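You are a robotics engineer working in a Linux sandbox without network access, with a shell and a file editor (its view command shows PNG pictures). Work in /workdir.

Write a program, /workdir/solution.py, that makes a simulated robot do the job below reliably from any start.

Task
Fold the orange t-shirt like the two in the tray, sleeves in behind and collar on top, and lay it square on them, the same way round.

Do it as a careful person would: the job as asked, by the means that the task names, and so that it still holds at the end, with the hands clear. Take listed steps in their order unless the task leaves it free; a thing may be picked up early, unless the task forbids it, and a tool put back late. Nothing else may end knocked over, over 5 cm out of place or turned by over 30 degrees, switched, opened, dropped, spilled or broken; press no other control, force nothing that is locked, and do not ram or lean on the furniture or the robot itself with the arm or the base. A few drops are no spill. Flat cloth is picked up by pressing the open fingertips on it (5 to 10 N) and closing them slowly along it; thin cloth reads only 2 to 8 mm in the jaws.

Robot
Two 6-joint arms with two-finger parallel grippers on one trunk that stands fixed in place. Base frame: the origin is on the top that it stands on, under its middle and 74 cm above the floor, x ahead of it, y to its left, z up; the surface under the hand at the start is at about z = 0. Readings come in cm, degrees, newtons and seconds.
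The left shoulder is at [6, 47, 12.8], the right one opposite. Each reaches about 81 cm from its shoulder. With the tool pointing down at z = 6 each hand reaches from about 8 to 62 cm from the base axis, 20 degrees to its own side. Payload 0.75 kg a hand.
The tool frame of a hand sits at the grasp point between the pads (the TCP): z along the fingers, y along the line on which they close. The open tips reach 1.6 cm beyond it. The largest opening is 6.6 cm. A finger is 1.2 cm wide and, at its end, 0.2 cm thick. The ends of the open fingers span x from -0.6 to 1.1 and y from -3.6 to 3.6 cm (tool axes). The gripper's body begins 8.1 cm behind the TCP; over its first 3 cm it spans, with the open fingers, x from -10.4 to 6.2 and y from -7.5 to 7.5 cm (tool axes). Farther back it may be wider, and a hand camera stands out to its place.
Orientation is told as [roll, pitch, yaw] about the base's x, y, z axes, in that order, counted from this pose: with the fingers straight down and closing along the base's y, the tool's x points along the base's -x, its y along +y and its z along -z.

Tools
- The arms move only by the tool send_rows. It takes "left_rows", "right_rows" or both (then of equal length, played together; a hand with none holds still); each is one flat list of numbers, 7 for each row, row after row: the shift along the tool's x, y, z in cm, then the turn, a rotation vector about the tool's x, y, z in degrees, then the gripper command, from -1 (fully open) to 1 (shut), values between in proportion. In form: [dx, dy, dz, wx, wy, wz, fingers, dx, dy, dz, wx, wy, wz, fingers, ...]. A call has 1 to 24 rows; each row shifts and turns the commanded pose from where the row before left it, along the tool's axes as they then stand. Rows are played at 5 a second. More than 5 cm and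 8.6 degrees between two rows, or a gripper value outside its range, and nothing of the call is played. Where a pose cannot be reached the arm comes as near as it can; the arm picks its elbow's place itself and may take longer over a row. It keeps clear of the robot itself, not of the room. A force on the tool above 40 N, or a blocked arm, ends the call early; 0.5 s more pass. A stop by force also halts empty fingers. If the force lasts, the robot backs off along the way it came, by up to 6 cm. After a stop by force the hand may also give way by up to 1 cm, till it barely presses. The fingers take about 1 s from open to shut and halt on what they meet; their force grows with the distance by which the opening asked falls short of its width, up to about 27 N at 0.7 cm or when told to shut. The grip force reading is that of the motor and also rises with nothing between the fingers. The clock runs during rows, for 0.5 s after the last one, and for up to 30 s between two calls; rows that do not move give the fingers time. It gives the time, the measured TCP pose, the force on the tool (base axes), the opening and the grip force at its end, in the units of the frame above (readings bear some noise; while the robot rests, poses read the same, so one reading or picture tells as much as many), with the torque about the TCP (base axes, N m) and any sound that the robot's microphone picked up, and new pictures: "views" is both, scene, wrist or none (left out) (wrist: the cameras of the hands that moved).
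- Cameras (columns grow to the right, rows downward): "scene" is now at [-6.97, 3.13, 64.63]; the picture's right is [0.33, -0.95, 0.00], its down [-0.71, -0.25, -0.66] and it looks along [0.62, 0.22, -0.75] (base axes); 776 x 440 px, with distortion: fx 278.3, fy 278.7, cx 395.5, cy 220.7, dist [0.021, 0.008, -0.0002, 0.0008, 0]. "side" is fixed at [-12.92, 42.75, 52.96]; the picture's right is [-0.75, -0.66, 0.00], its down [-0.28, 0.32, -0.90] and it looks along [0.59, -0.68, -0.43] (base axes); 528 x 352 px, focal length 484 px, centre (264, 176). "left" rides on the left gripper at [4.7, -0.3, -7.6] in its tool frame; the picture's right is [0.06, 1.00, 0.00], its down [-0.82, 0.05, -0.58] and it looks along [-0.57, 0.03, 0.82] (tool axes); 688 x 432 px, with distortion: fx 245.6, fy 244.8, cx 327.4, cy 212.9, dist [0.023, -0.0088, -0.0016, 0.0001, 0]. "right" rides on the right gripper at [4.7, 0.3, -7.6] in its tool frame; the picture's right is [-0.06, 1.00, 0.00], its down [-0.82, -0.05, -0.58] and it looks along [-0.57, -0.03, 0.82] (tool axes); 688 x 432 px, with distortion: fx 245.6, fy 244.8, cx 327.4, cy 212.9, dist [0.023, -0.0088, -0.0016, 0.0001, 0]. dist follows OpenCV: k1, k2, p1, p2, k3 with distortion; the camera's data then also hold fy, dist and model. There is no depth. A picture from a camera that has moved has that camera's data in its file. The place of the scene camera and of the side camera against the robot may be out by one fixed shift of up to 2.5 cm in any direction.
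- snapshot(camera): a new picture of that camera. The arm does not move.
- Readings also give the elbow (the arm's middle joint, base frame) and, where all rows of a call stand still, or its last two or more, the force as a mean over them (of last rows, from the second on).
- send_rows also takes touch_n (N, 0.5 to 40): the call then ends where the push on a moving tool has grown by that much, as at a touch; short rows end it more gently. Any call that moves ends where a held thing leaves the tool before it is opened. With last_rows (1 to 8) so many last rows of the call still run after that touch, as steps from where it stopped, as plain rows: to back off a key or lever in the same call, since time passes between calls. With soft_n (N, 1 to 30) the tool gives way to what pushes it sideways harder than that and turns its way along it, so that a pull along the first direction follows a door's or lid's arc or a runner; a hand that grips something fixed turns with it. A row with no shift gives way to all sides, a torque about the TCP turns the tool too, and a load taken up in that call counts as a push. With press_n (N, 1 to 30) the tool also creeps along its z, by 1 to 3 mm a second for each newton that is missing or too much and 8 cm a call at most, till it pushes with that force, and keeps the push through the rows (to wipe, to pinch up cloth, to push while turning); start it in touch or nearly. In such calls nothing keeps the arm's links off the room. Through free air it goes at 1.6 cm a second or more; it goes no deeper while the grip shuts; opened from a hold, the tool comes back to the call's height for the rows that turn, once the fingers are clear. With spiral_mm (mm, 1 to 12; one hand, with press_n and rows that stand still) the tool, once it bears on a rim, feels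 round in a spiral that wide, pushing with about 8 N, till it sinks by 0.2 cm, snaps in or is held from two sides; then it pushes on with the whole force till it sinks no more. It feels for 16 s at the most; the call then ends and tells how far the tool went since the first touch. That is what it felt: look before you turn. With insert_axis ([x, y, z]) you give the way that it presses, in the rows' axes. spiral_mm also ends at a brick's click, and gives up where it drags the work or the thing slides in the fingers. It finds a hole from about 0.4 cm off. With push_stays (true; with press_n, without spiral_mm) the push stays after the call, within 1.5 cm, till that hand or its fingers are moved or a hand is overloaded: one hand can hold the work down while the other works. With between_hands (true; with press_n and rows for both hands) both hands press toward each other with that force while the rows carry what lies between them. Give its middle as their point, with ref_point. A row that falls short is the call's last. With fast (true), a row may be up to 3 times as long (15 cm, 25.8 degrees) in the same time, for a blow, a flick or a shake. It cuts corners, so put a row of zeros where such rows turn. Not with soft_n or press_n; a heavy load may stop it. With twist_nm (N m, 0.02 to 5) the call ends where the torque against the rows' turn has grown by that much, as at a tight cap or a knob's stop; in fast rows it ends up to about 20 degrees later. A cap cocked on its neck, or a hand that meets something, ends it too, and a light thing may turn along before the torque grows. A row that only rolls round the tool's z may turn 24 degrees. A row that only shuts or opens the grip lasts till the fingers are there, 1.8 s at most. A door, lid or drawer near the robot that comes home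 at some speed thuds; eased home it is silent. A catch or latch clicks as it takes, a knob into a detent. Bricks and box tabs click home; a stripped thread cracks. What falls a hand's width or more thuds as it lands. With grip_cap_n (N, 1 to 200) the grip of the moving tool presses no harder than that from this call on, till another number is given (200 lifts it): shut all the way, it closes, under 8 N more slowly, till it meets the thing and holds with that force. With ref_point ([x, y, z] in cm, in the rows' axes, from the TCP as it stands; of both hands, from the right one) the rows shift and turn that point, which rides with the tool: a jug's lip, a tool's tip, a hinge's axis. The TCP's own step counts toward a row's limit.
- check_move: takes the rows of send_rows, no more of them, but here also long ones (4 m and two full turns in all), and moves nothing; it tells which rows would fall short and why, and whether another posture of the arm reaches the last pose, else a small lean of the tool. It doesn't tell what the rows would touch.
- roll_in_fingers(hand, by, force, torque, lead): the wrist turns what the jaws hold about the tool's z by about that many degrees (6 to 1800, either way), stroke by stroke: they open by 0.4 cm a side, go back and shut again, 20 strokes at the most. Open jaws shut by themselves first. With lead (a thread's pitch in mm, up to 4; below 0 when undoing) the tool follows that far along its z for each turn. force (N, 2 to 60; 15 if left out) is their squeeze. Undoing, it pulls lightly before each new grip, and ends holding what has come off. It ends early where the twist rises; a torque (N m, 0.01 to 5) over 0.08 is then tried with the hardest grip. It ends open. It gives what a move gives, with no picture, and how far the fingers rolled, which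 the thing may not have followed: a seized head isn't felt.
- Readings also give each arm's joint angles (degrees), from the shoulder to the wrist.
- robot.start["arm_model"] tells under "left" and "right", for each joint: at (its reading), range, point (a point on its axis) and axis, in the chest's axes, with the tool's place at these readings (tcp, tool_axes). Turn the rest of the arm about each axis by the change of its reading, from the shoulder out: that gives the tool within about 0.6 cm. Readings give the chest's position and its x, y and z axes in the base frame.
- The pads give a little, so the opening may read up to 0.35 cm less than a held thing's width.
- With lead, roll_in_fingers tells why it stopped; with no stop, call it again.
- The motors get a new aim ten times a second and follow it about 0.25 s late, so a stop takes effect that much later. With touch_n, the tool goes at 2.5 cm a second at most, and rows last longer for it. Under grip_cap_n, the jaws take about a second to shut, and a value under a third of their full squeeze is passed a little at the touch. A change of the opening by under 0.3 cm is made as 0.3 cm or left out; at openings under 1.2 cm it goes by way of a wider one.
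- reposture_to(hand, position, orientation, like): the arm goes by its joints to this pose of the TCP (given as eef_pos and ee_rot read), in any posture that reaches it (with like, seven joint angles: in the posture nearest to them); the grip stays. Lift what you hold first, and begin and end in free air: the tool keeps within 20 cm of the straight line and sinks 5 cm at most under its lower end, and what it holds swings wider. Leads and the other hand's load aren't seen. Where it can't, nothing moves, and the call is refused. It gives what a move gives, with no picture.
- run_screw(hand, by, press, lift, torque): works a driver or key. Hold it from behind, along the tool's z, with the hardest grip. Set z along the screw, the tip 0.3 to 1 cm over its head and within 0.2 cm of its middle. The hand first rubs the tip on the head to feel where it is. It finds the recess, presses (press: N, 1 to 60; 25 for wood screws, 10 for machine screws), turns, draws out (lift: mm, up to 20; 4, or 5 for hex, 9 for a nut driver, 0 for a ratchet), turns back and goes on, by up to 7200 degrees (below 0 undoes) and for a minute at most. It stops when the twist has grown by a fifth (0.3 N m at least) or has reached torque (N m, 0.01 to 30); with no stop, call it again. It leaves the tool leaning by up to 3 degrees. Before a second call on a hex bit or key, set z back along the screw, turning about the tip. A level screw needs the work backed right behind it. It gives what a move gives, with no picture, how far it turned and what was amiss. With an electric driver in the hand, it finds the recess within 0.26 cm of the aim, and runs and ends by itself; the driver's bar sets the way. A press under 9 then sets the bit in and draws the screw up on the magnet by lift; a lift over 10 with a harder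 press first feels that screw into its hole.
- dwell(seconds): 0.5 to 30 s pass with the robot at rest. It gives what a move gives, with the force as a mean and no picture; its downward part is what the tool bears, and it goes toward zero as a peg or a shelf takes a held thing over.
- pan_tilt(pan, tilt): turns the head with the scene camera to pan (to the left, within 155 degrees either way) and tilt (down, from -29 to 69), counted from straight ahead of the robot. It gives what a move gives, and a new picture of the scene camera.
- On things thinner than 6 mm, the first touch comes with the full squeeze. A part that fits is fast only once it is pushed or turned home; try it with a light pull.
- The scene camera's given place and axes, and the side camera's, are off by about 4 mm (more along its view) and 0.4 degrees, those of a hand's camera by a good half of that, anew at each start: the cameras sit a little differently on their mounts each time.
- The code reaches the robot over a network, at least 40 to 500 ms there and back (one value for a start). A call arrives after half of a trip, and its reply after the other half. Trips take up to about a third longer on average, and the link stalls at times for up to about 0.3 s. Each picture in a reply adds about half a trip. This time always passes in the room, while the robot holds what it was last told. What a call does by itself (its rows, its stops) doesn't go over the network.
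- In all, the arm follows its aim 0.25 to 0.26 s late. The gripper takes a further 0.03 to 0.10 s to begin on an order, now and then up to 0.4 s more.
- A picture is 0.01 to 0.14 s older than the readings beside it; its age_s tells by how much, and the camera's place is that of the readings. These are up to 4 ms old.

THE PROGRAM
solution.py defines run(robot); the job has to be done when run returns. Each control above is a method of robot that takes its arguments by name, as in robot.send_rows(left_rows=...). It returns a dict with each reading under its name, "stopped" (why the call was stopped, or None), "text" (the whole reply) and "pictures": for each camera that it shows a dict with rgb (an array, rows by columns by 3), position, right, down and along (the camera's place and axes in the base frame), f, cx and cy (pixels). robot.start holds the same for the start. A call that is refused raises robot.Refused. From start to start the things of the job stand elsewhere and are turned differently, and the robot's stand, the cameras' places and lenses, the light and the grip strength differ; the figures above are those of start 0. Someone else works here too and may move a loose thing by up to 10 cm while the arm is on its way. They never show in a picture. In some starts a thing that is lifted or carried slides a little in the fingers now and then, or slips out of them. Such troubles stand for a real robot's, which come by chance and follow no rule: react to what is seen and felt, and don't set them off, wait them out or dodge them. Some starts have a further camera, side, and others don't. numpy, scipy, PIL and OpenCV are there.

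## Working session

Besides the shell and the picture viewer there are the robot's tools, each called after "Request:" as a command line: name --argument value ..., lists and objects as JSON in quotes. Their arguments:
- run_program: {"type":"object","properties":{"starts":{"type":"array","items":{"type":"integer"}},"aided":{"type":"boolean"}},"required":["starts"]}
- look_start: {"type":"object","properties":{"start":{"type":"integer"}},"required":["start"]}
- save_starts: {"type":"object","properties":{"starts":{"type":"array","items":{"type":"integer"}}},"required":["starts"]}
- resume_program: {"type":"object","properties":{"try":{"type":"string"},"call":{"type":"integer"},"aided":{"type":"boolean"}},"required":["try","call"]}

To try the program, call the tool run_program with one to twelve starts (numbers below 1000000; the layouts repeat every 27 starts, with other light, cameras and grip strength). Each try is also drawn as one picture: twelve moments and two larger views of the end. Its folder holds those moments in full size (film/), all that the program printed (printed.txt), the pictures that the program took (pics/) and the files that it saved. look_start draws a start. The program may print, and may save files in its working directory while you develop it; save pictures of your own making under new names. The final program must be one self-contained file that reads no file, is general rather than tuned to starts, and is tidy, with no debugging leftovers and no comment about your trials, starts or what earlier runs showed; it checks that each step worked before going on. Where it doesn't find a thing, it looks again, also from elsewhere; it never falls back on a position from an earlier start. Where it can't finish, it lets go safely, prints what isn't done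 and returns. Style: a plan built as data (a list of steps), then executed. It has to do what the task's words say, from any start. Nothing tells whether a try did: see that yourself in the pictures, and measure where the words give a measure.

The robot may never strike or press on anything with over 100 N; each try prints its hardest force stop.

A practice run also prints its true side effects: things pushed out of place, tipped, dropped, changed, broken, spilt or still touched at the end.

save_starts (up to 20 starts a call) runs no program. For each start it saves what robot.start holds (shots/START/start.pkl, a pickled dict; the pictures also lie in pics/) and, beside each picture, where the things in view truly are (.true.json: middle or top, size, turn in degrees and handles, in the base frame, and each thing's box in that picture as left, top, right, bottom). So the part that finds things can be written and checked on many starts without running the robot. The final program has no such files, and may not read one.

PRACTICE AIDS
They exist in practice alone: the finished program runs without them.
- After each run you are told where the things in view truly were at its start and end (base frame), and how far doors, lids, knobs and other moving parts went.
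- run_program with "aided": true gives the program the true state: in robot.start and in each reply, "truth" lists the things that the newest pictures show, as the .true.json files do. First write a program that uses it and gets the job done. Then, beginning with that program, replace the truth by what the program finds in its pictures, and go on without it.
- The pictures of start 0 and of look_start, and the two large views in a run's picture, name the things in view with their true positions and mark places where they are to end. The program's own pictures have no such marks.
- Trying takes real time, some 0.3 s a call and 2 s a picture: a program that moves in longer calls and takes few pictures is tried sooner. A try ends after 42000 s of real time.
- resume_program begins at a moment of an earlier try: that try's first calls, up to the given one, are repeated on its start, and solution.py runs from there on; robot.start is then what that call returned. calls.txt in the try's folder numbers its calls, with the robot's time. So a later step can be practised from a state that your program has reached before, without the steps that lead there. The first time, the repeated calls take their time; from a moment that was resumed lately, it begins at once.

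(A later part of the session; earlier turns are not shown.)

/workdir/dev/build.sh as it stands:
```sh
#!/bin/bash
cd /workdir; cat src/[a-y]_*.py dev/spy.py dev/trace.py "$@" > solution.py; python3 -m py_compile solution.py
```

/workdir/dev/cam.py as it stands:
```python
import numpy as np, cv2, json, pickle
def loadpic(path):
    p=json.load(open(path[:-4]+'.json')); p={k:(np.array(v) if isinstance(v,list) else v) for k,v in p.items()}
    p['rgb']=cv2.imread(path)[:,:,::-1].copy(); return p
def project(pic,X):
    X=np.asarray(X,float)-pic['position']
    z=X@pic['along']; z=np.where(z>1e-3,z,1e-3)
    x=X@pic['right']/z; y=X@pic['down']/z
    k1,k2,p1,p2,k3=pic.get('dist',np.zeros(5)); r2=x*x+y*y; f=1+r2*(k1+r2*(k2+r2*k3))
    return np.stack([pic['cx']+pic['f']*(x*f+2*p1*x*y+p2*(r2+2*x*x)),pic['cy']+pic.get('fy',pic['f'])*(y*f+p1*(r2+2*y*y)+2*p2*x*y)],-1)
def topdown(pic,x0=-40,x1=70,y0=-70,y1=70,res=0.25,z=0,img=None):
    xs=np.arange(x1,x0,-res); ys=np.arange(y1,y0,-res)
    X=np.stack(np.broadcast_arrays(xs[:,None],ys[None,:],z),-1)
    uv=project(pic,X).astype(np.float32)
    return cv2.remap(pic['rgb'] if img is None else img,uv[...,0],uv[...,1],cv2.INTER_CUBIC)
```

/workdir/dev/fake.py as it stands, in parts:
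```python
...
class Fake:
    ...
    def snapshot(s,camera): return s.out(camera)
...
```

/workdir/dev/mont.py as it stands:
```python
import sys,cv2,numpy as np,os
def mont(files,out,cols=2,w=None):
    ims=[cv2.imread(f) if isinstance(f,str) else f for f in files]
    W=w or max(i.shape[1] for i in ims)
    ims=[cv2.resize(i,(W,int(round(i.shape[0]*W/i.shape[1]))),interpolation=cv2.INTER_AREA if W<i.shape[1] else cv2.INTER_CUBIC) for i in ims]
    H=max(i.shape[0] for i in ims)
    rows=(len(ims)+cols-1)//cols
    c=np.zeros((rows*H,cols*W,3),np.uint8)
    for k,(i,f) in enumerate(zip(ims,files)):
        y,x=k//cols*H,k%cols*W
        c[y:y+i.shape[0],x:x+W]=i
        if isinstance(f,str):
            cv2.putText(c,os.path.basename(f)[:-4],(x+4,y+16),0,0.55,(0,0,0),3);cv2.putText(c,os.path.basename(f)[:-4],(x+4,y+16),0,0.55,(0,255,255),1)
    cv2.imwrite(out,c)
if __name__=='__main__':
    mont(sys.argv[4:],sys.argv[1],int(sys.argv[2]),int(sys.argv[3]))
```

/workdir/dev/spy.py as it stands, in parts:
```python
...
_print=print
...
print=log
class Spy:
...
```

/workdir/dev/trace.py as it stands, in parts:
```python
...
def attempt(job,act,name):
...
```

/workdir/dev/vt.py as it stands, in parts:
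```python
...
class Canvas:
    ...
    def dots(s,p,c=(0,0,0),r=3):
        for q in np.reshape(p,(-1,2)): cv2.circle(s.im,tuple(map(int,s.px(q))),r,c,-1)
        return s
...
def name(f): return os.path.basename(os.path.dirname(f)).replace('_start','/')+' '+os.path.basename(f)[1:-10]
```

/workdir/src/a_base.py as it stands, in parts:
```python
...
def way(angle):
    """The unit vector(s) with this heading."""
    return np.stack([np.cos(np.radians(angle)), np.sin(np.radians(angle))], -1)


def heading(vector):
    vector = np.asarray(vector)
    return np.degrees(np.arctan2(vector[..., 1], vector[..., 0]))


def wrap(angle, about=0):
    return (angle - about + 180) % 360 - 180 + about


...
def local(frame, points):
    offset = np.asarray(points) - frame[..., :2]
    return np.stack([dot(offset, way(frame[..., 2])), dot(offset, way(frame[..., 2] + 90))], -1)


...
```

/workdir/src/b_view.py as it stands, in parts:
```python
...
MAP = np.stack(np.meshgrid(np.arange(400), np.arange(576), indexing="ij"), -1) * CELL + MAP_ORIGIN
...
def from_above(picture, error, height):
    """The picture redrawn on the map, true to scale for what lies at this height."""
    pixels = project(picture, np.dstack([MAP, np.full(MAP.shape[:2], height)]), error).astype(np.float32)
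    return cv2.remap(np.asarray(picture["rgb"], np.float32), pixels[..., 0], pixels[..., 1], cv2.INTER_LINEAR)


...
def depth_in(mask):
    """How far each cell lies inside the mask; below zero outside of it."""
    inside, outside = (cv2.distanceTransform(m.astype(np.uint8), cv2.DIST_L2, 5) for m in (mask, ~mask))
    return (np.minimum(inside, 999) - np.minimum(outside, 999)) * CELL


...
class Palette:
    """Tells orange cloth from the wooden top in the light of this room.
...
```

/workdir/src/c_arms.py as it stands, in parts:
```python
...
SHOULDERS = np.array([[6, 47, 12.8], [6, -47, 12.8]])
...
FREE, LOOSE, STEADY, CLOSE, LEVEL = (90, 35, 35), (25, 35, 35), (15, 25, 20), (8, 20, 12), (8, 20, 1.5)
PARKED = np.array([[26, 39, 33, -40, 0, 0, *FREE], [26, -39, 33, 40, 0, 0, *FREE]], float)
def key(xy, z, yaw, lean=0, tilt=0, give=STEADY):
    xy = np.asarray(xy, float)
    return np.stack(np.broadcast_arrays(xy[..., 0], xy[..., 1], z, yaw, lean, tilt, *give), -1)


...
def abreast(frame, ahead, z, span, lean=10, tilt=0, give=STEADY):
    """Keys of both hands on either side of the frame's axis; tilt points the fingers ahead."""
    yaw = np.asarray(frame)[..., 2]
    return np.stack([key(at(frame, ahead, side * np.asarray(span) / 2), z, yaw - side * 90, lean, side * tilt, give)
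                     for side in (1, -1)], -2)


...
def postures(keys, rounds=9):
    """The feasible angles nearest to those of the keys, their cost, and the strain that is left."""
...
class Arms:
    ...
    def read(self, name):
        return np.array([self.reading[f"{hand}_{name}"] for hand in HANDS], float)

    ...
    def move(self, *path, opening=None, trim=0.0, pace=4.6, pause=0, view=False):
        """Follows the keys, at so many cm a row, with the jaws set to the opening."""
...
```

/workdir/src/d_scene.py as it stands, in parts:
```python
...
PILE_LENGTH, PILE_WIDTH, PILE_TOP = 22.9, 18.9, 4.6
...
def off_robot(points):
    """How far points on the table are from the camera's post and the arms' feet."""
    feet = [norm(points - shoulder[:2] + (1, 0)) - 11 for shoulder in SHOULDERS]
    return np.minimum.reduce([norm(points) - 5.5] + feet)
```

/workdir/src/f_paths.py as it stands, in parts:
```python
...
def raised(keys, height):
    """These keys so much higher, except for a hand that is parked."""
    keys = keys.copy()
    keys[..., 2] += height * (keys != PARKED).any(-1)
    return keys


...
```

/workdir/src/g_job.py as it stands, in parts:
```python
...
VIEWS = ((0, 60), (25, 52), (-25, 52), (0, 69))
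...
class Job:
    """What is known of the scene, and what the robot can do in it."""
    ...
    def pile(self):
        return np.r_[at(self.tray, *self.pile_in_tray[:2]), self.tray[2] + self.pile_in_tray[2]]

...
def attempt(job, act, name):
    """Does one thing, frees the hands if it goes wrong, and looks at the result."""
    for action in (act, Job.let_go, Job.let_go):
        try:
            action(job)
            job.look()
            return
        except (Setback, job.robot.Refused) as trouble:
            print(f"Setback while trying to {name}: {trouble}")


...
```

Request:
run_program --starts '[0,1,2,4,5,7,8,9,10,12,16,21]' --aided true

```text
start 0: the program ran to its end; ended at 241 s after 77 calls; force stops 1, the hardest at 49 N; side effects: none; picture: runs/025_start0/film.png
truly, at the start (base frame, cm): orange t-shirt middle [31.6, -2.0, 3.4], its own corners (two of the hem, then the upper outer ends) [[34.9, 1.8, 0.1], [32.6, -4.4, 0.1], [31.4, -11.4, 0.1], [30.4, 5.8, 0.1]], the middle of its top edge [31.8, -5.3, 6.2], 18% lying open; folded green t-shirt middle [35.6, 38.9, 3.5], turned 86.0 degrees; folded blue t-shirt middle [34.6, 38.9, 1.4], turned 84.0 degrees; ironing tray middle [36.3, 38.4, 0.7], turned 85.0 degrees
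truly, at the end (base frame, cm): orange t-shirt middle [22.9, 0.2, 1.8], its own corners (two of the hem, then the upper outer ends) [[36.6, -6.6, 0.9], [32.3, -6.9, 3.0], [24.2, 12.0, 3.8], [30.6, -12.8, 3.9]], the middle of its top edge [26.8, 9.7, 0.2], 31% lying open; folded green t-shirt middle [35.6, 38.9, 3.5], turned 86.0 degrees; folded blue t-shirt middle [34.6, 38.9, 1.4], turned 84.0 degrees; ironing tray middle [36.3, 38.4, 0.7], turned 85.0 degrees

start 1: the program ran to its end; ended at 135 s after 61 calls; force stops 0; side effects: none; picture: runs/025_start1/film.png
truly, at the start (base frame, cm): orange t-shirt middle [26.5, -2.3, 3.4], its own corners (two of the hem, then the upper outer ends) [[27.7, 2.6, 0.1], [28.3, -4.1, 0.1], [30.4, -10.9, 0.1], [21.9, 4.2, 0.1]], the middle of its top edge [28.0, -5.2, 6.2], 18% lying open; folded green t-shirt middle [33.9, 35.4, 3.5], turned 93.0 degrees; folded blue t-shirt middle [32.7, 34.4, 1.4], turned 90.0 degrees; ironing tray middle [34.6, 35.0, 0.7], turned 92.0 degrees
truly, at the end (base frame, cm): orange t-shirt middle [26.0, -6.1, 1.0], its own corners (two of the hem, then the upper outer ends) [[8.5, -0.5, 0.2], [5.9, -11.8, 0.6], [39.4, -17.0, 0.6], [37.1, 6.8, 1.7]], the middle of its top edge [41.6, -10.1, 1.8], 61% lying open; folded green t-shirt middle [33.9, 35.4, 3.5], turned 93.0 degrees; folded blue t-shirt middle [32.7, 34.4, 1.4], turned 90.0 degrees; ironing tray middle [34.6, 35.0, 0.7], turned 92.0 degrees

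start 2: the program ran to its end; ended at 224 s after 73 calls; force stops 0; side effects: none; picture: runs/025_start2/film.png
truly, at the start (base frame, cm): orange t-shirt middle [35.4, -10.6, 3.4], its own corners (two of the hem, then the upper outer ends) [[38.4, -6.6, 0.1], [36.5, -13.0, 0.1], [35.9, -20.0, 0.1], [33.5, -2.9, 0.1]], the middle of its top edge [35.8, -13.9, 6.2], 18% lying open; folded green t-shirt middle [35.9, 30.4, 3.5], turned 90.0 degrees; folded blue t-shirt middle [34.9, 30.5, 1.4], turned 88.0 degrees; ironing tray middle [36.6, 29.9, 0.7], turned 89.0 degrees
truly, at the end (base frame, cm): orange t-shirt middle [40.9, -3.9, 0.6], its own corners (two of the hem, then the upper outer ends) [[51.3, 16.4, 0.2], [30.6, 5.9, 1.7], [17.2, -10.4, 0.1], [58.3, -10.6, 1.6]], the middle of its top edge [39.4, -22.6, 0.2], 81% lying open; folded green t-shirt middle [35.9, 30.4, 3.5], turned 90.0 degrees; folded blue t-shirt middle [34.9, 30.5, 1.4], turned 88.0 degrees; ironing tray middle [36.6, 29.9, 0.7], turned 89.0 degrees

start 4: the program ran to its end; ended at 239 s after 93 calls; force stops 2, the hardest at 52 N; side effects: none; picture: runs/025_start4/film.png
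truly, at the start (base frame, cm): orange t-shirt middle [32.2, 1.9, 3.4], its own corners (two of the hem, then the upper outer ends) [[34.0, 6.6, 0.1], [33.9, -0.1, 0.1], [35.1, -7.1, 0.1], [28.4, 8.9, 0.1]], the middle of its top edge [33.4, -1.2, 6.2], 18% lying open; folded green t-shirt middle [33.0, 36.9, 3.5], turned 100.0 degrees; folded blue t-shirt middle [31.9, 35.8, 1.4], turned 98.0 degrees; ironing tray middle [33.7, 36.6, 0.7], turned 99.0 degrees
truly, at the end (base frame, cm): orange t-shirt middle [17.7, -2.4, 1.9], its own corners (two of the hem, then the upper outer ends) [[23.2, 5.1, 0.1], [25.3, 11.3, 0.6], [17.2, 6.5, 4.8], [14.1, 5.9, 1.5]], the middle of its top edge [11.7, -8.4, 2.6], 28% lying open; folded green t-shirt middle [34.8, 36.5, 3.5], turned 102.0 degrees; folded blue t-shirt middle [33.8, 35.3, 1.4], turned 99.0 degrees; ironing tray middle [35.6, 36.3, 0.7], turned 100.0 degrees

start 5: the program ran to its end; ended at 223 s after 84 calls; force stops 0; side effects: none; picture: runs/025_start5/film.png
truly, at the start (base frame, cm): orange t-shirt middle [38.2, 10.7, 3.4], its own corners (two of the hem, then the upper outer ends) [[40.7, 15.0, 0.1], [39.6, 8.5, 0.1], [39.7, 1.3, 0.1], [35.5, 18.1, 0.1]], the middle of its top edge [38.9, 7.4, 6.2], 18% lying open; folded green t-shirt middle [39.9, 44.2, 3.5], turned 90.0 degrees; folded blue t-shirt middle [38.9, 44.3, 1.4], turned 87.0 degrees; ironing tray middle [40.6, 43.8, 0.7], turned 89.0 degrees
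truly, at the end (base frame, cm): orange t-shirt middle [35.7, 8.0, 0.4], its own corners (two of the hem, then the upper outer ends) [[61.8, -0.4, 1.3], [53.1, 28.6, 0.9], [20.8, 21.4, 0.1], [32.6, -12.4, 0.1]], the middle of its top edge [16.8, 3.4, 0.2], 94% lying open; folded green t-shirt middle [39.9, 44.2, 3.5], turned 90.0 degrees; folded blue t-shirt middle [38.9, 44.3, 1.4], turned 87.0 degrees; ironing tray middle [40.6, 43.8, 0.7], turned 89.0 degrees

start 7: the program ran to its end; ended at 227 s after 87 calls; force stops 0; side effects: wash tray was pushed out of place; picture: runs/025_start7/film.png
truly, at the start (base frame, cm): orange t-shirt middle [31.3, 2.3, 3.4], its own corners (two of the hem, then the upper outer ends) [[33.1, 7.0, 0.1], [33.0, 0.4, 0.1], [34.3, -6.6, 0.1], [27.5, 9.3, 0.1]], the middle of its top edge [32.6, -0.8, 6.2], 18% lying open; folded green t-shirt middle [36.1, 44.7, 3.5], turned 100.0 degrees; folded blue t-shirt middle [35.0, 43.5, 1.4], turned 97.0 degrees; ironing tray middle [36.8, 44.4, 0.7], turned 98.0 degrees
truly, at the end (base frame, cm): orange t-shirt middle [28.2, 25.4, 6.2], its own corners (two of the hem, then the upper outer ends) [[18.5, 33.9, 4.7], [25.8, 29.0, 4.7], [27.6, 22.2, 4.7], [28.1, 30.1, 6.7]], the middle of its top edge [28.6, 36.8, 4.8], 28% lying open; folded green t-shirt middle [28.2, 27.7, 3.5], turned 6.0 degrees; folded blue t-shirt middle [27.3, 28.9, 1.4], turned 3.0 degrees; ironing tray middle [27.9, 27.0, 0.7], turned 5.0 degrees

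start 8: the program ran to its end; ended at 222 s after 83 calls; force stops 0; side effects: none; picture: runs/025_start8/film.png
truly, at the start (base frame, cm): orange t-shirt middle [26.8, -15.5, 3.4], its own corners (two of the hem, then the upper outer ends) [[28.5, -10.7, 0.1], [28.6, -17.4, 0.1], [30.0, -24.4, 0.1], [22.8, -8.6, 0.1]], the middle of its top edge [28.2, -18.5, 6.2], 18% lying open; folded green t-shirt middle [35.6, 29.0, 3.5], turned 108.0 degrees; folded blue t-shirt middle [34.8, 28.3, 1.4], turned 106.0 degrees; ironing tray middle [36.4, 28.8, 0.7], turned 107.0 degrees
truly, at the end (base frame, cm): orange t-shirt middle [34.6, -3.5, 0.9], its own corners (two of the hem, then the upper outer ends) [[10.1, -0.6, 0.2], [23.0, -23.1, 2.1], [42.7, -14.3, 0.6], [32.7, 16.2, 1.5]], the middle of its top edge [41.7, 6.6, 1.7], 66% lying open; folded green t-shirt middle [35.6, 29.0, 3.5], turned 108.0 degrees; folded blue t-shirt middle [34.8, 28.3, 1.4], turned 106.0 degrees; ironing tray middle [36.4, 28.8, 0.7], turned 107.0 degrees

start 9: the program ran to its end; ended at 225 s after 73 calls; force stops 0; side effects: none; picture: runs/025_start9/film.png
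truly, at the start (base frame, cm): orange t-shirt middle [39.3, -2.4, 3.4], its own corners (two of the hem, then the upper outer ends) [[41.2, 2.3, 0.1], [41.0, -4.3, 0.1], [42.1, -11.4, 0.1], [35.7, 4.7, 0.1]], the middle of its top edge [40.5, -5.4, 6.2], 18% lying open; folded green t-shirt middle [34.8, 41.9, 3.5], turned 78.0 degrees; folded blue t-shirt middle [33.8, 41.8, 1.4], turned 75.0 degrees; ironing tray middle [35.3, 41.3, 0.7], turned 77.0 degrees
truly, at the end (base frame, cm): orange t-shirt middle [23.7, -2.8, 2.1], its own corners (two of the hem, then the upper outer ends) [[21.0, 10.5, 1.8], [17.1, 2.4, 4.7], [26.4, -14.9, 0.1], [31.4, -5.0, 4.6]], the middle of its top edge [33.1, -11.8, 2.7], 30% lying open; folded green t-shirt middle [34.8, 41.9, 3.5], turned 78.0 degrees; folded blue t-shirt middle [33.8, 41.8, 1.4], turned 75.0 degrees; ironing tray middle [35.3, 41.3, 0.7], turned 77.0 degrees

start 10: the program ran to its end; ended at 239 s after 85 calls; force stops 0; side effects: none; picture: runs/025_start10/film.png
truly, at the start (base frame, cm): orange t-shirt middle [28.3, -14.4, 3.4], its own corners (two of the hem, then the upper outer ends) [[31.8, -10.8, 0.1], [29.1, -16.9, 0.1], [27.5, -23.8, 0.1], [27.5, -6.5, 0.1]], the middle of its top edge [28.2, -17.7, 6.2], 18% lying open; folded green t-shirt middle [31.0, 26.4, 3.5], turned 76.0 degrees; folded blue t-shirt middle [30.0, 26.4, 1.4], turned 73.0 degrees; ironing tray middle [31.5, 25.8, 0.7], turned 74.0 degrees
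truly, at the end (base frame, cm): orange t-shirt middle [19.5, -1.3, 1.8], its own corners (two of the hem, then the upper outer ends) [[31.1, -7.1, 0.2], [32.2, -12.9, 0.2], [22.7, 1.8, 3.4], [18.3, -10.8, 0.2]], the middle of its top edge [8.3, 9.0, 2.4], 31% lying open; folded green t-shirt middle [31.0, 26.4, 3.5], turned 76.0 degrees; folded blue t-shirt middle [30.0, 26.4, 1.4], turned 73.0 degrees; ironing tray middle [31.5, 25.8, 0.7], turned 74.0 degrees

start 12: the program ran to its end; ended at 164 s after 70 calls; force stops 0; side effects: none; picture: runs/025_start12/film.png
truly, at the start (base frame, cm): orange t-shirt middle [37.8, -5.2, 3.4], its own corners (two of the hem, then the upper outer ends) [[41.3, -1.5, 0.1], [38.7, -7.7, 0.1], [37.2, -14.6, 0.1], [36.9, 2.7, 0.1]], the middle of its top edge [37.9, -8.5, 6.2], 18% lying open; folded green t-shirt middle [30.9, 37.5, 3.5], turned 89.0 degrees; folded blue t-shirt middle [29.9, 37.6, 1.4], turned 87.0 degrees; ironing tray middle [31.6, 37.0, 0.7], turned 88.0 degrees
truly, at the end (base frame, cm): orange t-shirt middle [17.6, 3.9, 1.6], its own corners (two of the hem, then the upper outer ends) [[23.4, -5.8, 0.2], [19.6, -12.4, 0.7], [19.0, 1.7, 3.2], [6.7, -3.5, 2.0]], the middle of its top edge [18.0, 13.4, 3.3], 32% lying open; folded green t-shirt middle [30.9, 37.5, 3.5], turned 89.0 degrees; folded blue t-shirt middle [29.9, 37.6, 1.4], turned 87.0 degrees; ironing tray middle [31.6, 37.0, 0.7], turned 88.0 degrees

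start 16: the program ran to its end; ended at 101 s after 48 calls; force stops 1, the hardest at 50 N; side effects: wash tee is still touched; picture: runs/025_start16/film.png
truly, at the start (base frame, cm): orange t-shirt middle [29.7, 3.9, 3.4], its own corners (two of the hem, then the upper outer ends) [[32.6, 8.0, 0.1], [30.9, 1.6, 0.1], [30.4, -5.5, 0.1], [27.7, 11.6, 0.1]], the middle of its top edge [30.2, 0.6, 6.2], 18% lying open; folded green t-shirt middle [35.4, 38.5, 3.5], turned 95.0 degrees; folded blue t-shirt middle [34.5, 38.0, 1.4], turned 92.0 degrees; ironing tray middle [36.2, 38.1, 0.7], turned 93.0 degrees
truly, at the end (base frame, cm): orange t-shirt middle [20.3, -2.8, 0.7], its own corners (two of the hem, then the upper outer ends) [[37.4, -20.5, 0.2], [43.9, 8.6, 1.1], [19.1, -0.7, 1.6], [6.8, -20.4, 0.1]], the middle of its top edge [4.0, 3.2, 0.2], 76% lying open; folded green t-shirt middle [35.4, 38.5, 3.5], turned 95.0 degrees; folded blue t-shirt middle [34.5, 38.0, 1.4], turned 92.0 degrees; ironing tray middle [36.2, 38.1, 0.7], turned 93.0 degrees

start 21: the program ran to its end; ended at 211 s after 88 calls; force stops 0; side effects: none; picture: runs/025_start21/film.png
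truly, at the start (base frame, cm): orange t-shirt middle [31.9, -0.5, 3.4], its own corners (two of the hem, then the upper outer ends) [[34.6, 3.7, 0.1], [33.1, -2.8, 0.1], [32.9, -9.9, 0.1], [29.6, 7.1, 0.1]], the middle of its top edge [32.5, -3.7, 6.2], 18% lying open; folded green t-shirt middle [32.2, 32.8, 3.5], turned 81.0 degrees; folded blue t-shirt middle [31.3, 33.1, 1.4], turned 78.0 degrees; ironing tray middle [32.8, 32.2, 0.7], turned 79.0 degrees
truly, at the end (base frame, cm): orange t-shirt middle [25.1, -4.4, 1.8], its own corners (two of the hem, then the upper outer ends) [[24.2, -4.5, 0.1], [43.9, -18.3, 0.8], [30.3, -13.4, 0.1], [20.5, 19.5, 0.4]], the middle of its top edge [21.5, -3.6, 2.8], 37% lying open; folded green t-shirt middle [31.4, 32.2, 3.5], turned 79.0 degrees; folded blue t-shirt middle [30.4, 32.7, 1.4], turned 77.0 degrees; ironing tray middle [32.0, 31.8, 0.7], turned 78.0 degrees
```

```bash
cd /workdir; python3 dev/story.py 025 --rows --cols 11 --ppc 2.5; for d in runs/025_*; do echo "$d: $(grep -h 'Setback\|Error\|Not done' $d/log.txt | sed 's/Setback while trying to //' | cut -c1-130 | sort | uniq -c | tr '\n' ';' | tr -s ' ')"; done
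```

```text
132
runs/025_start0:  1 spread the shirt, front up: stopped in row 1 (left hand): the force on the tool passed its limit at 49 N (the readings are from af;
runs/025_start1:  1 Not done: spread the shirt, front up; fold its lower half behind; draw the tray within reach of both hands; fold the sleeves in be; 14 spread the shirt, front up: the arms have no way to reach both ends of the edge;
runs/025_start10:  3 spread the shirt, front up: a hand fell short of its place; 1 spread the shirt, front up: a hand has no hold on the shirt;
runs/025_start12:  1 Not done: bring out the shirt's hem; spread the shirt, front up; fold its lower half behind; draw the tray within reach of both ha; 15 bring out the shirt's hem: a hand fell short of its place;
runs/025_start16:  1 Not done: spread the shirt, front up; fold its lower half behind; draw the tray within reach of both hands; fold the sleeves in be; 1 bring out the shirt's hem: stopped in row 1 (right hand): the force on the tool passed its limit at 50 N (the readings are from af; 15 spread the shirt, front up: the arms have no way to reach both ends of the edge;
runs/025_start2: 
runs/025_start21:  1 Not done: bring out the shirt's hem; spread the shirt, front up; fold its lower half behind; draw the tray within reach of both ha; 13 bring out the shirt's hem: the shirt has been moved;
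runs/025_start4:  1 spread the shirt, front up: stopped in row 1 (left hand): the force on the tool passed its limit at 51 N (the readings are from af; 1 spread the shirt, front up: stopped in row 1 (left hand): the force on the tool passed its limit at 52 N (the readings are from af;
runs/025_start5: 
runs/025_start7:  1 fold its lower half behind: a hand fell short of its place;
runs/025_start8: 
runs/025_start9: 
```

View /workdir/tmp/m.png

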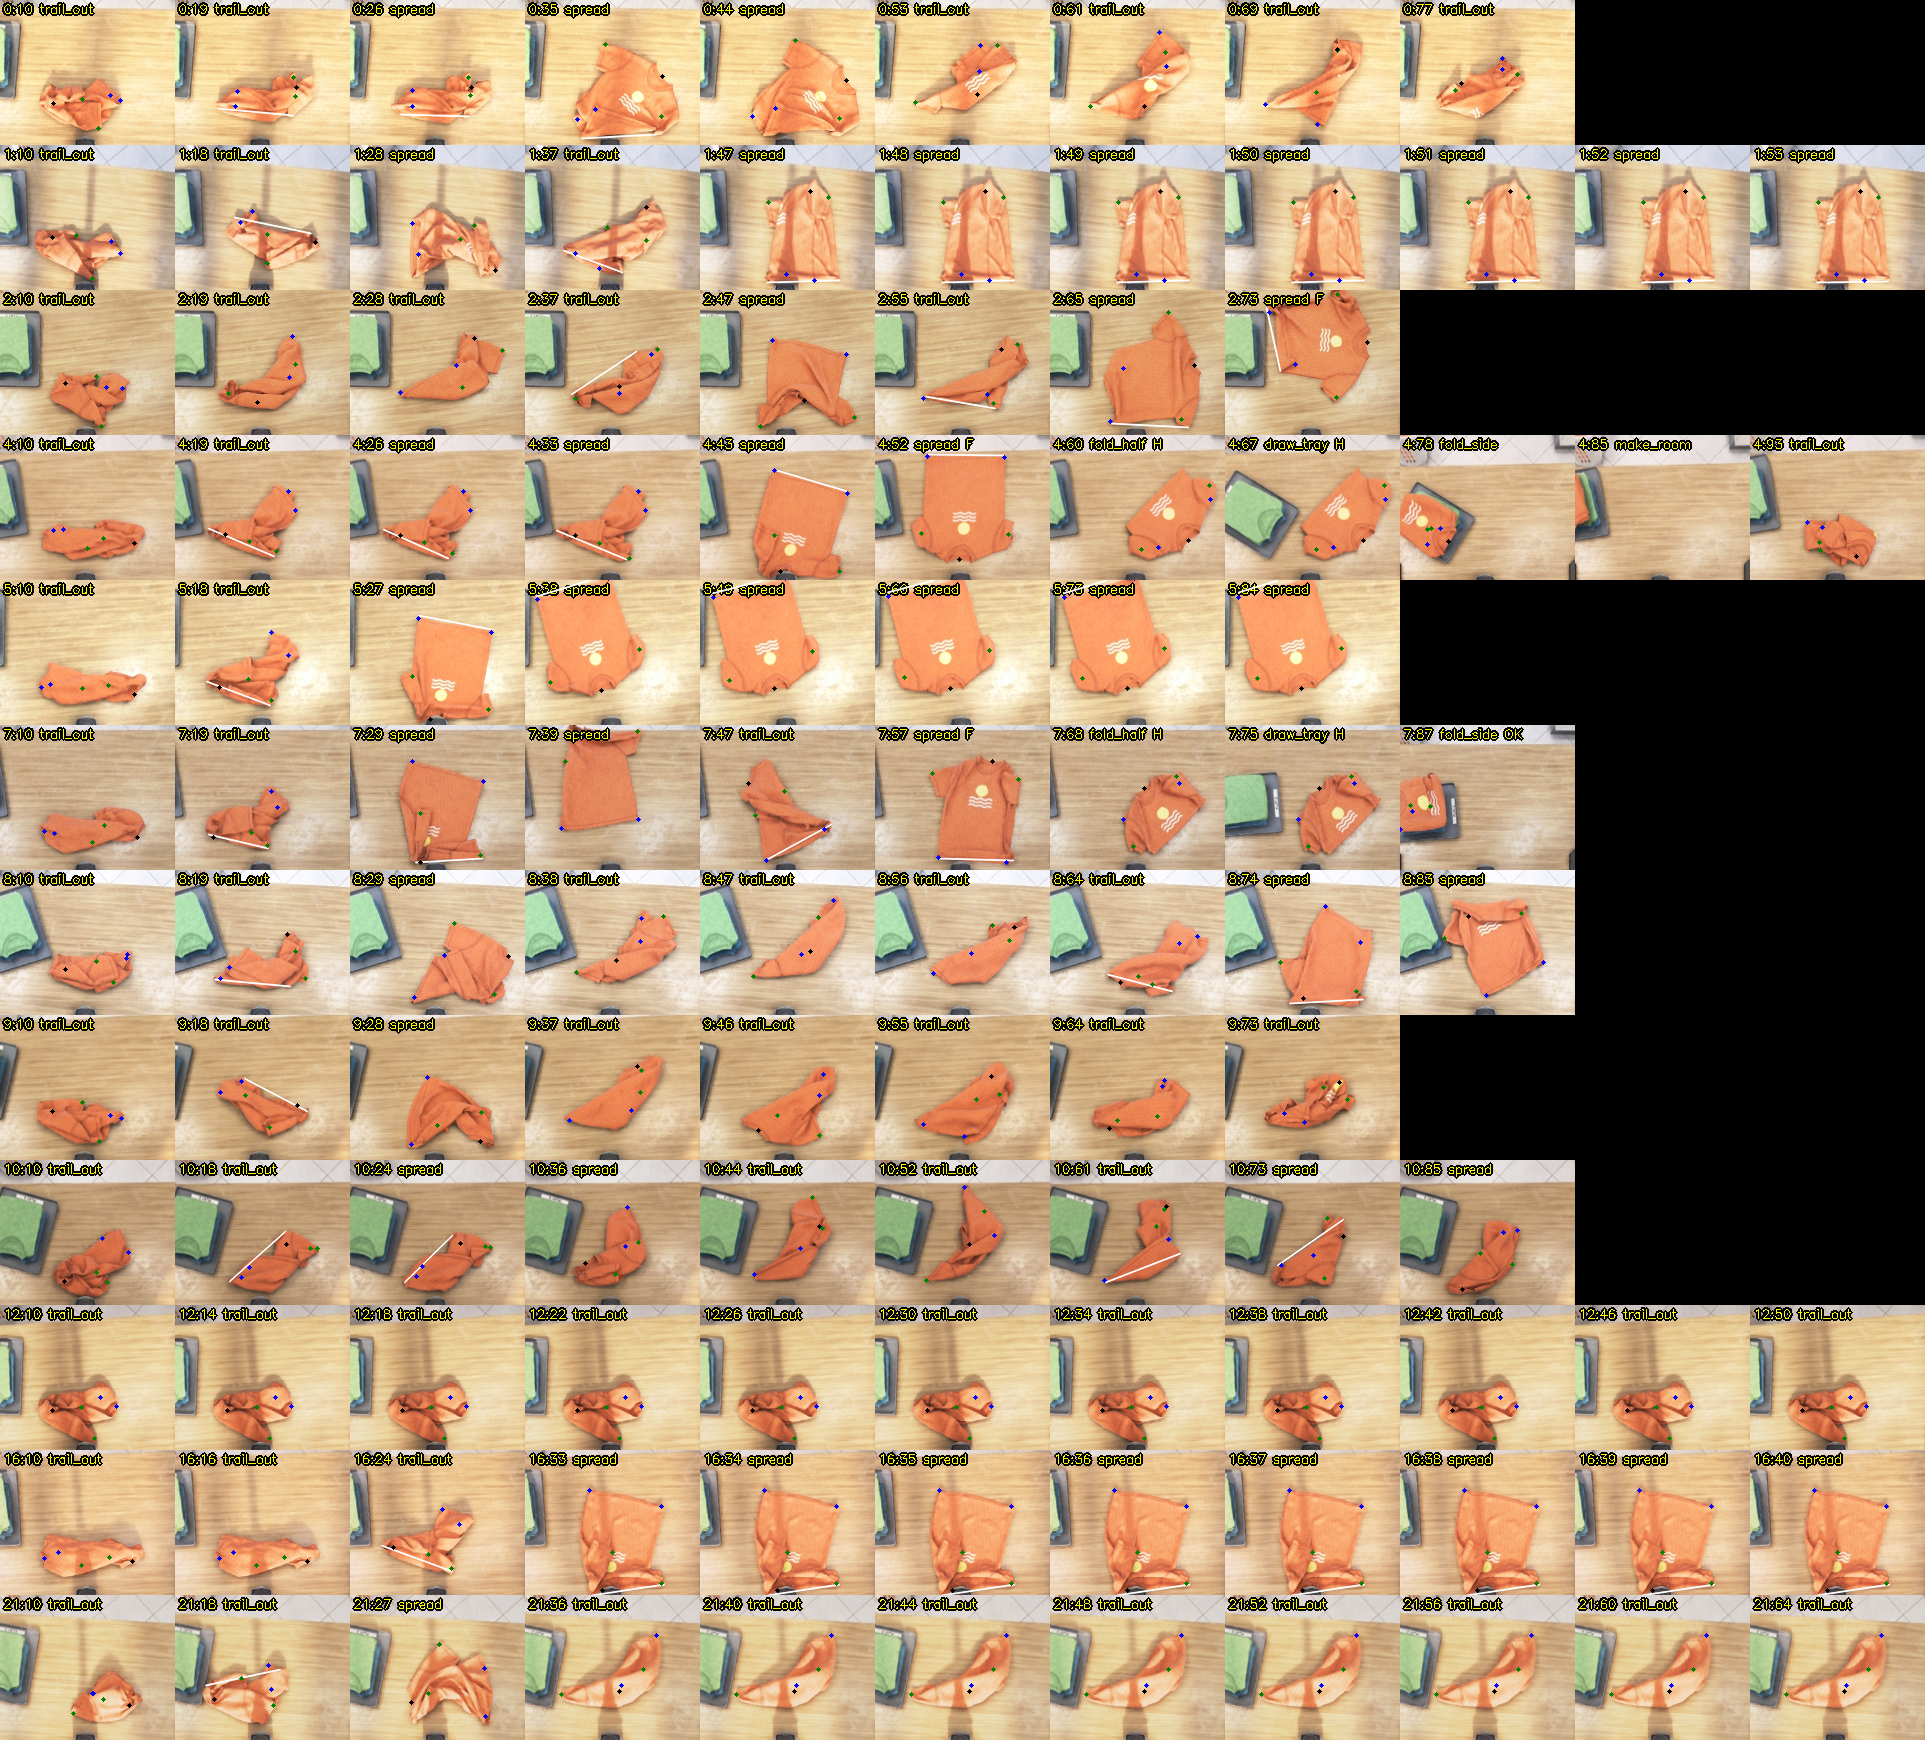

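```bash
cd /workdir; grep -h '!!' runs/025_*/log.txt | cut -c1-400 | awk '{k=$2; n[k]++; if(n[k]<=3) print}' | sed 's/(the readings are.*//' ; grep -B4 -m1 '!!' runs/025_start4/log.txt | cut -c1-110; grep -B3 -m1 '!!' runs/025_start16/log.txt | cut -c1-110; sed -n '/>>> fold_half/,/>>> make_room/p' runs/025_start4/log.txt | cut -c1-200;  sed -n '/>>> draw_tray/,$p' runs/025_start7/log.txt | cut -c1-200; grep area runs/025_start5/log.txt | tail -1
cat > tmp/v.py <<'E'
exec(open('dev/vt.py').read())
ims=[]
for s,ks in ((4,(52,60,78)),(7,(57,68,87)),(0,(2,)),(5,(2,)),(8,(2,)),(21,(2,))):
    for st in pickle.load(open(f'runs/025_start{s}/states.pkl','rb')):
        if st['k'] in ks:
            t=st['truth']['orange t-shirt']; x,y=t['centre'][:2]; r=15 if st['k']==2 else 18 if st['on_pile'] else 25
            f=glob.glob(f"runs/025_start{s}/v{st['k']:03d}_*png")[0]
            c=Canvas(from_above(loadpic(f),st['error'],5.9 if st['on_pile'] else .7),x-r,x+r,y-r,y+r,160/r,name(f)); k=np.array(t['own_corners'])[:,:2]; c.dots(k[:2],(255,0,0),2).dots(k[2:],(0,130,0),2).dots(t['neck'][:2],(0,0,0),2); ims.append(c.im)
            if st['on_pile']: print({k:v for k,v in t.items() if k!='box'},st['truth']['folded green t-shirt'])
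mont(ims,'tmp/m.png',5)
E
python3 tmp/v.py
```

```text
23 pinch.shut t=59.9 |l 17.2,15.5,-0.0 F3 w1.52 |r 16.3,-12.3,0.7 F5 w1.18 !! stopped in row 1 (left hand): the force on the tool passed its limit at 49 N 
29 attempt.spread t=79.9 |l 51.4,7.2,48.3 F-12 w0.49 |r 58.4,-19.3,48.7 F0 w0.26 !! None right hand out of reach, approached as far as the arm can: row 4 (row 4: the arm is stretched; short by 0.2 cm and 4.0 degrees)
66 attempt.spread t=187.4 |l 51.5,7.3,48.4 F-12 w0.23 |r 58.1,-19.4,49.0 F1 w0.49 !! None right hand out of reach, approached as far as the arm can: row 4 (row 4: the arm is stretched; short by 0.2 cm and 4.0 degrees)
78 attempt.spread t=219.8 |l 51.8,7.5,48.4 F-12 w0.33 |r 58.7,-19.3,48.1 F-2 w0.17 !! None right hand out of reach, approached as far as the arm can: row 4 (row 4: the arm is stretched; short by 0.3 cm and 8.0 degrees)
11 trail_out.pinch t=30.2 |r 6.9,-2.3,4.6 F3 w3.95 !! None right hand out of reach, approached as far as the arm can: row 13 (row 13: the arm would meet the robot's body; short by 1.0 cm and 1.0 degrees)
15 trail_out.pinch t=39.6 |r 6.7,-2.3,4.6 F4 w3.95 !! None right hand out of reach, approached as far as the arm can: row 13 (row 13: the arm would meet the robot's body; short by 1.7 cm and 2.0 degrees)
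19 trail_out.pinch t=48.7 |r 6.6,-2.2,4.6 F2 w3.95 !! None right hand out of reach, approached as far as the arm can: row 13 (row 13: the arm would meet the robot's body; short by 1.7 cm and 2.0 degrees)
23 pinch.shut t=59.1 |l 22.0,18.8,-0.0 F1 w3.15 |r 13.4,-4.3,0.3 F4 w1.26 !! stopped in row 1 (left hand): the force on the tool passed its limit at 51 N 
30 pinch.shut t=70.5 |l 22.1,18.9,0.0 F6 w3.59 |r 12.8,-4.0,0.2 F5 w1.34 !! stopped in row 1 (left hand): the force on the tool passed its limit at 52 N 
65 fold_half.release t=178.1 |l 10.1,-8.4,1.3 F1 w2.2 |r 27.4,-26.1,1.9 F-2 w2.24 !! None left hand out of reach, approached as far as the arm can: row 3 (row 3: the arm would meet the robot's body; short by 0.4 cm and 7.0 degrees)
>>> spread
20 spread.pinch t=56.4 |l 22.2,18.9,3.9 F4 w3.98 |r 13.5,-4.3,3.7 F3 w4.0
21 spread.pinch t=57.4 |l 22.2,18.9,0.2 F3 w3.98 |r 13.2,-4.4,0.3 F8 w4.0
22 spread.pinch t=58.3 |l 22.3,18.7,-0.0 F27 w4.06 |r 13.3,-4.3,0.2 F12 w4.0
23 pinch.shut t=59.1 |l 22.0,18.8,-0.0 F1 w3.15 |r 13.4,-4.3,0.3 F4 w1.26 !! stopped in row 1 (left hand): the
>>> trail_out
11 trail_out.pinch t=31.6 |r 19.0,-21.8,4.0 F4 w4.01
12 trail_out.pinch t=32.6 |r 18.8,-22.2,0.3 F4 w4.01
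13 trail_out.pinch t=33.7 |r 18.9,-22.2,0.1 F5 w3.98 !! stopped in row 1 (right hand): the force on the tool p
>>> fold_half
53 fold_half.pinch t=132.7 cpu=1.0 |l 32.2,12.3,3.3 F4 w4.0 |r 31.2,-15.0,3.8 F3 w3.96
54 fold_half.pinch t=133.7 |l 32.4,12.1,0.1 F11 w3.98 |r 31.5,-15.1,0.3 F11 w3.98
55 pinch.shut t=139.3 |l 32.4,12.0,0.1 F11 w0.44 |r 31.6,-15.1,0.3 F6 w0.41
56 attempt.fold_half t=143.7 |l 7.3,-15.3,26.0 F2 w0.37 |r 27.0,-34.7,25.7 F5 w0.37
57 attempt.fold_half t=146.9 |l 23.7,1.7,2.1 F3 w0.37 |r 43.3,-17.8,1.9 F-1 w0.37
58 fold_half.release t=148.1 |l 23.7,1.7,2.0 F3 w2.18 |r 43.4,-17.7,1.8 F-0 w2.18
59 fold_half.release t=149.7 |l 25.6,4.3,8.7 F-5 w2.18 |r 45.8,-15.6,8.7 F1 w2.18
60 attempt.look t=153.2
   area 787 frame [19.5, -23.2, 46.6] hem None flat None halved 22.9 tray [33.5, 36.5, 8.5] laid False
>>> draw_tray
61 draw_tray.slide_tray t=158.2 |l 35.0,25.0,3.8 F3 w2.58
62 draw_tray.slide_tray t=159.2 |l 35.1,24.9,0.4 F3 w2.58
63 slide_tray.shut t=160.4 |l 35.2,25.0,0.4 F14 w0.41
64 draw_tray.slide_tray t=163.1 |l 37.7,16.5,0.3 F2 w0.44
65 slide_tray.release t=164.6 |l 37.7,16.5,0.3 F-0 w2.45
66 slide_tray.release t=165.8 |l 37.6,16.5,7.0 F-5 w2.45
67 attempt.look t=168.5
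   area 787 frame [19.5, -22.9, 46.2] hem None flat None halved 22.7 tray [28.0, 23.1, 58.2] laid False
>>> fold_sides
68 fold_sides.pinch t=172.3 |l 26.9,-1.8,3.2 F4 w6.44 |r 16.3,-12.0,4.0 F5 w6.38
69 fold_sides.pinch t=173.3 |l 26.9,-2.0,0.3 F10 w6.43 |r 16.4,-12.1,0.5 F9 w6.38
70 fold_sides.pinch t=174.1 |l 26.9,-2.3,0.2 F19 w6.44 |r 16.6,-11.6,0.5 F24 w6.39
71 pinch.shut t=179.7 |l 26.9,-2.5,0.2 F20 w0.65 |r 16.9,-11.6,0.5 F20 w0.75
72 attempt.fold_sides t=185.0 |l 26.7,33.1,39.5 F9 w0.54 |r 19.4,20.6,39.2 F-8 w0.7
73 attempt.fold_sides t=187.8 |l 39.8,26.0,22.6 F-3 w0.53 |r 32.6,12.6,23.6 F2 w0.7
74 attempt.fold_sides t=190.7 |l 24.9,34.4,7.3 F-2 w0.53 |r 17.8,21.3,6.9 F-1 w0.7
75 attempt.fold_sides t=191.7 |l 25.1,34.6,7.3 F2 w0.53 |r 17.6,21.6,7.1 F-1 w0.7
76 fold_sides.release t=193.2 |l 25.1,34.6,7.3 F-1 w2.43 |r 17.3,21.7,7.1 F0 w2.4
77 fold_sides.release t=194.9 |l 21.5,36.6,15.7 F-6 w2.43 |r 13.6,23.7,13.0 F0 w2.4
78 attempt.look t=199.1
   area 468 frame [19.7, 13.5, 63.1] hem None flat None halved None tray [28.0, 23.1, 58.2] laid False
>>> make_room
>>> draw_tray
69 draw_tray.slide_tray t=187.3 cpu=0.5 |l 38.3,32.8,3.8 F3 w2.6
70 draw_tray.slide_tray t=188.3 |l 38.4,32.8,0.3 F3 w2.6
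71 slide_tray.shut t=189.5 |l 38.4,32.8,0.3 F12 w0.42
72 draw_tray.slide_tray t=193.8 |l 16.3,25.9,0.4 F1 w0.42
73 slide_tray.release t=194.9 |l 16.1,25.9,0.4 F-1 w2.42
74 slide_tray.release t=196.1 |l 16.0,26.5,8.8 F-6 w2.42
75 attempt.look t=198.2
   area 672 frame [33.8, -0.9, 229.1] hem None flat None halved 23.1 tray [27.8, 27.1, -85.2] laid False
>>> fold_sides
76 fold_sides.pinch t=202.0 |l 23.6,1.1,3.9 F3 w6.42 |r 13.2,-10.0,3.8 F3 w6.34
77 fold_sides.pinch t=203.0 |l 23.7,0.7,0.9 F11 w6.38 |r 13.2,-9.7,0.7 F13 w6.34
78 fold_sides.pinch t=203.8 |l 23.7,0.4,0.8 F17 w6.4 |r 13.3,-9.3,0.7 F22 w6.35
79 fold_sides.pinch t=204.6 |l 23.7,0.4,0.8 F19 w6.41 |r 13.3,-9.3,0.7 F21 w6.35
80 pinch.shut t=207.2 |l 23.9,0.1,0.8 F17 w0.71 |r 13.6,-9.2,0.7 F20 w0.68
81 attempt.fold_sides t=212.7 |l 21.6,33.3,39.6 F3 w0.62 |r 22.5,17.4,39.5 F-4 w0.64
82 attempt.fold_sides t=215.6 |l 37.2,35.1,22.9 F2 w0.62 |r 39.8,19.8,22.8 F1 w0.64
83 attempt.fold_sides t=218.5 |l 19.9,32.6,7.2 F2 w0.61 |r 22.0,17.3,5.7 F-0 w0.62
84 attempt.fold_sides t=219.3 |l 19.9,32.8,7.1 F4 w0.61 |r 21.5,17.1,6.2 F-5 w0.62
85 fold_sides.release t=221.3 |l 19.9,32.8,7.1 F-0 w2.41 |r 21.4,17.0,6.1 F-1 w2.42
86 fold_sides.release t=222.8 |l 15.9,33.0,15.4 F-5 w2.41 |r 17.7,16.7,17.0 F-3 w2.42
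87 attempt.look t=226.4
   area 435 frame [26.9, 38.2, 280.0] hem None flat None halved None tray [27.6, 27.1, -84.8] laid True
TIME UP
   area 1477 frame [16.5, 0.9, 21.1] hem [[63.8, -0.1], [55.2, 28.8]] flat None halved None tray [40.8, 44.0, -0.9] laid False
{'name': 'orange t-shirt', 'centre': [24.8, 24.2, 6.0], 'corners': [[36.6, 27.6, 5.5], [23.2, 37.2, 7.3], [11.9, 19.4, 4.4], [27.1, 11.0, 6.0]], 'top_z': 9.8, 'own_corners': [[22.7, 18.2, 4.7], [16.3, 23.3, 4.7], [22.8, 21.7, 5.5], [22.2, 23.2, 4.6]], 'lies_open': 0.28, 'neck': [17.5, 14.8, 4.5]} {'name': 'folded green t-shirt', 'centre': [27.4, 22.6, 3.5], 'size': [18.9, 22.9, 2.1], 'yaw': 150.0, 'tilt': 0, 'foot_top_z': [2.5, 4.6]}
{'name': 'orange t-shirt', 'centre': [28.2, 25.4, 6.2], 'corners': [[39.5, 19.5, 5.2], [33.8, 37.9, 6.0], [17.2, 35.0, 5.5], [19.9, 15.8, 6.9]], 'top_z': 10.1, 'own_corners': [[18.5, 33.9, 4.7], [25.8, 29.0, 4.7], [27.6, 22.2, 4.7], [28.1, 30.1, 6.7]], 'lies_open': 0.28, 'neck': [28.6, 36.8, 4.8]} {'name': 'folded green t-shirt', 'centre': [28.2, 27.7, 3.5], 'size': [18.9, 22.9, 2.1], 'yaw': 6.0, 'tilt': 0, 'foot_top_z': [2.5, 4.6]}
```

View /workdir/tmp/m.png

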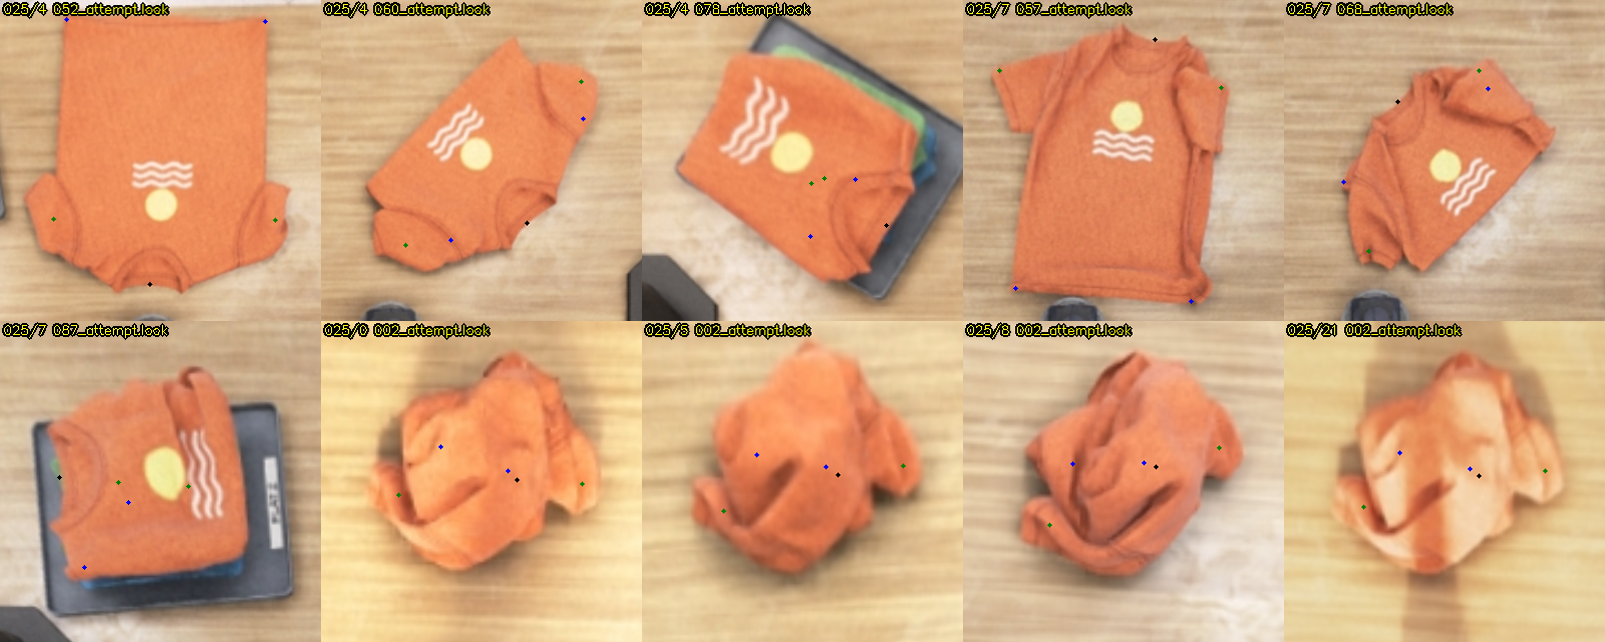

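```bash
cd /workdir; grep -c . runs/025_start4/calls.txt; sed -n '66,69p' runs/025_start4/calls.txt | cut -c1-100; cat > dev/res.py <<'E'
# ---- development only: carries on from a saved state
def restored(robot,src,k):
    r=Spy(robot); job=Job(r); d=f'/workdir/runs/{src}'
    st=[s for s in pickle.load(open(d+'/states.pkl','rb')) if s['k']==k][0]; env=pickle.load(open(d+'/env.pkl','rb'))
    for n in ('error','tray','home','pile_in_tray','tray_taken'): setattr(job,n,st[n])
    job.table=env['table']; job.clear=np.minimum(depth_in(job.table),off_robot(MAP)); job.palette=Palette.__new__(Palette); vars(job.palette).update(env['palette'])
    job.view=VIEWS[0]; job.arms.keys=PARKED.copy(); job.arms.angles=postures(PARKED)[0]; attempt(job,lambda j:None,'look'); return job
def report(job):
    t=job.robot.truth; o,g=t['orange t-shirt'],t['folded green t-shirt']; P=np.r_[g['centre'][:2],g['yaw']-90]; e=local(P,job.cloth.edge)
    _print('centre',local(P,o['centre'][:2]).round(1),'neck',local(P,o['neck'][:2]).round(1),'z',o['centre'][2],'top',o['top_z'],'edge',e.min(0).round(1),e.max(0).round(1),'corners',local(P,np.array(o.get('corners',[[0,0,0]]))[:,:2]).round(1).tolist())
def inspect_packet(job):
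    P=job.pile(); a=job.arms
    ks=[]
    for h,ang in ((0,heading(SHOULDERS[0,:2]-P[:2])-35),(1,heading(SHOULDERS[1,:2]-P[:2]))):
        ks.append(key(P[:2]+17*way(ang),11,wrap(ang+180),65 if h else 40,0,FREE))
    ks=np.array(ks); a.move(raised(ks,12),ks,opening=6.6); job.robot.snapshot(camera='left'); job.robot.snapshot(camera='right')
E
cat > tmp/x.py <<'E'
def zigzag(frame, side, span):
    return [abreast(frame, side * ahead, PILE_TOP + z, span, 22, side * tilt, CLOSE) for ahead, z, tilt in
            ((-4, 33, 0), (12.7, 18, 0), (2.7, 10, 18), (-5.3, 2.5, 35))]
def run(robot):
    job=restored(robot,'025_start4',67); attempt(job,Job.fold_sides,'x'); report(job); inspect_packet(job)
E
dev/build.sh dev/res.py tmp/x.py
```

```text
93
66 165.8 s send_rows
67 168.5 s send_rows
68 172.3 s send_rows
69 173.3 s send_rows
```

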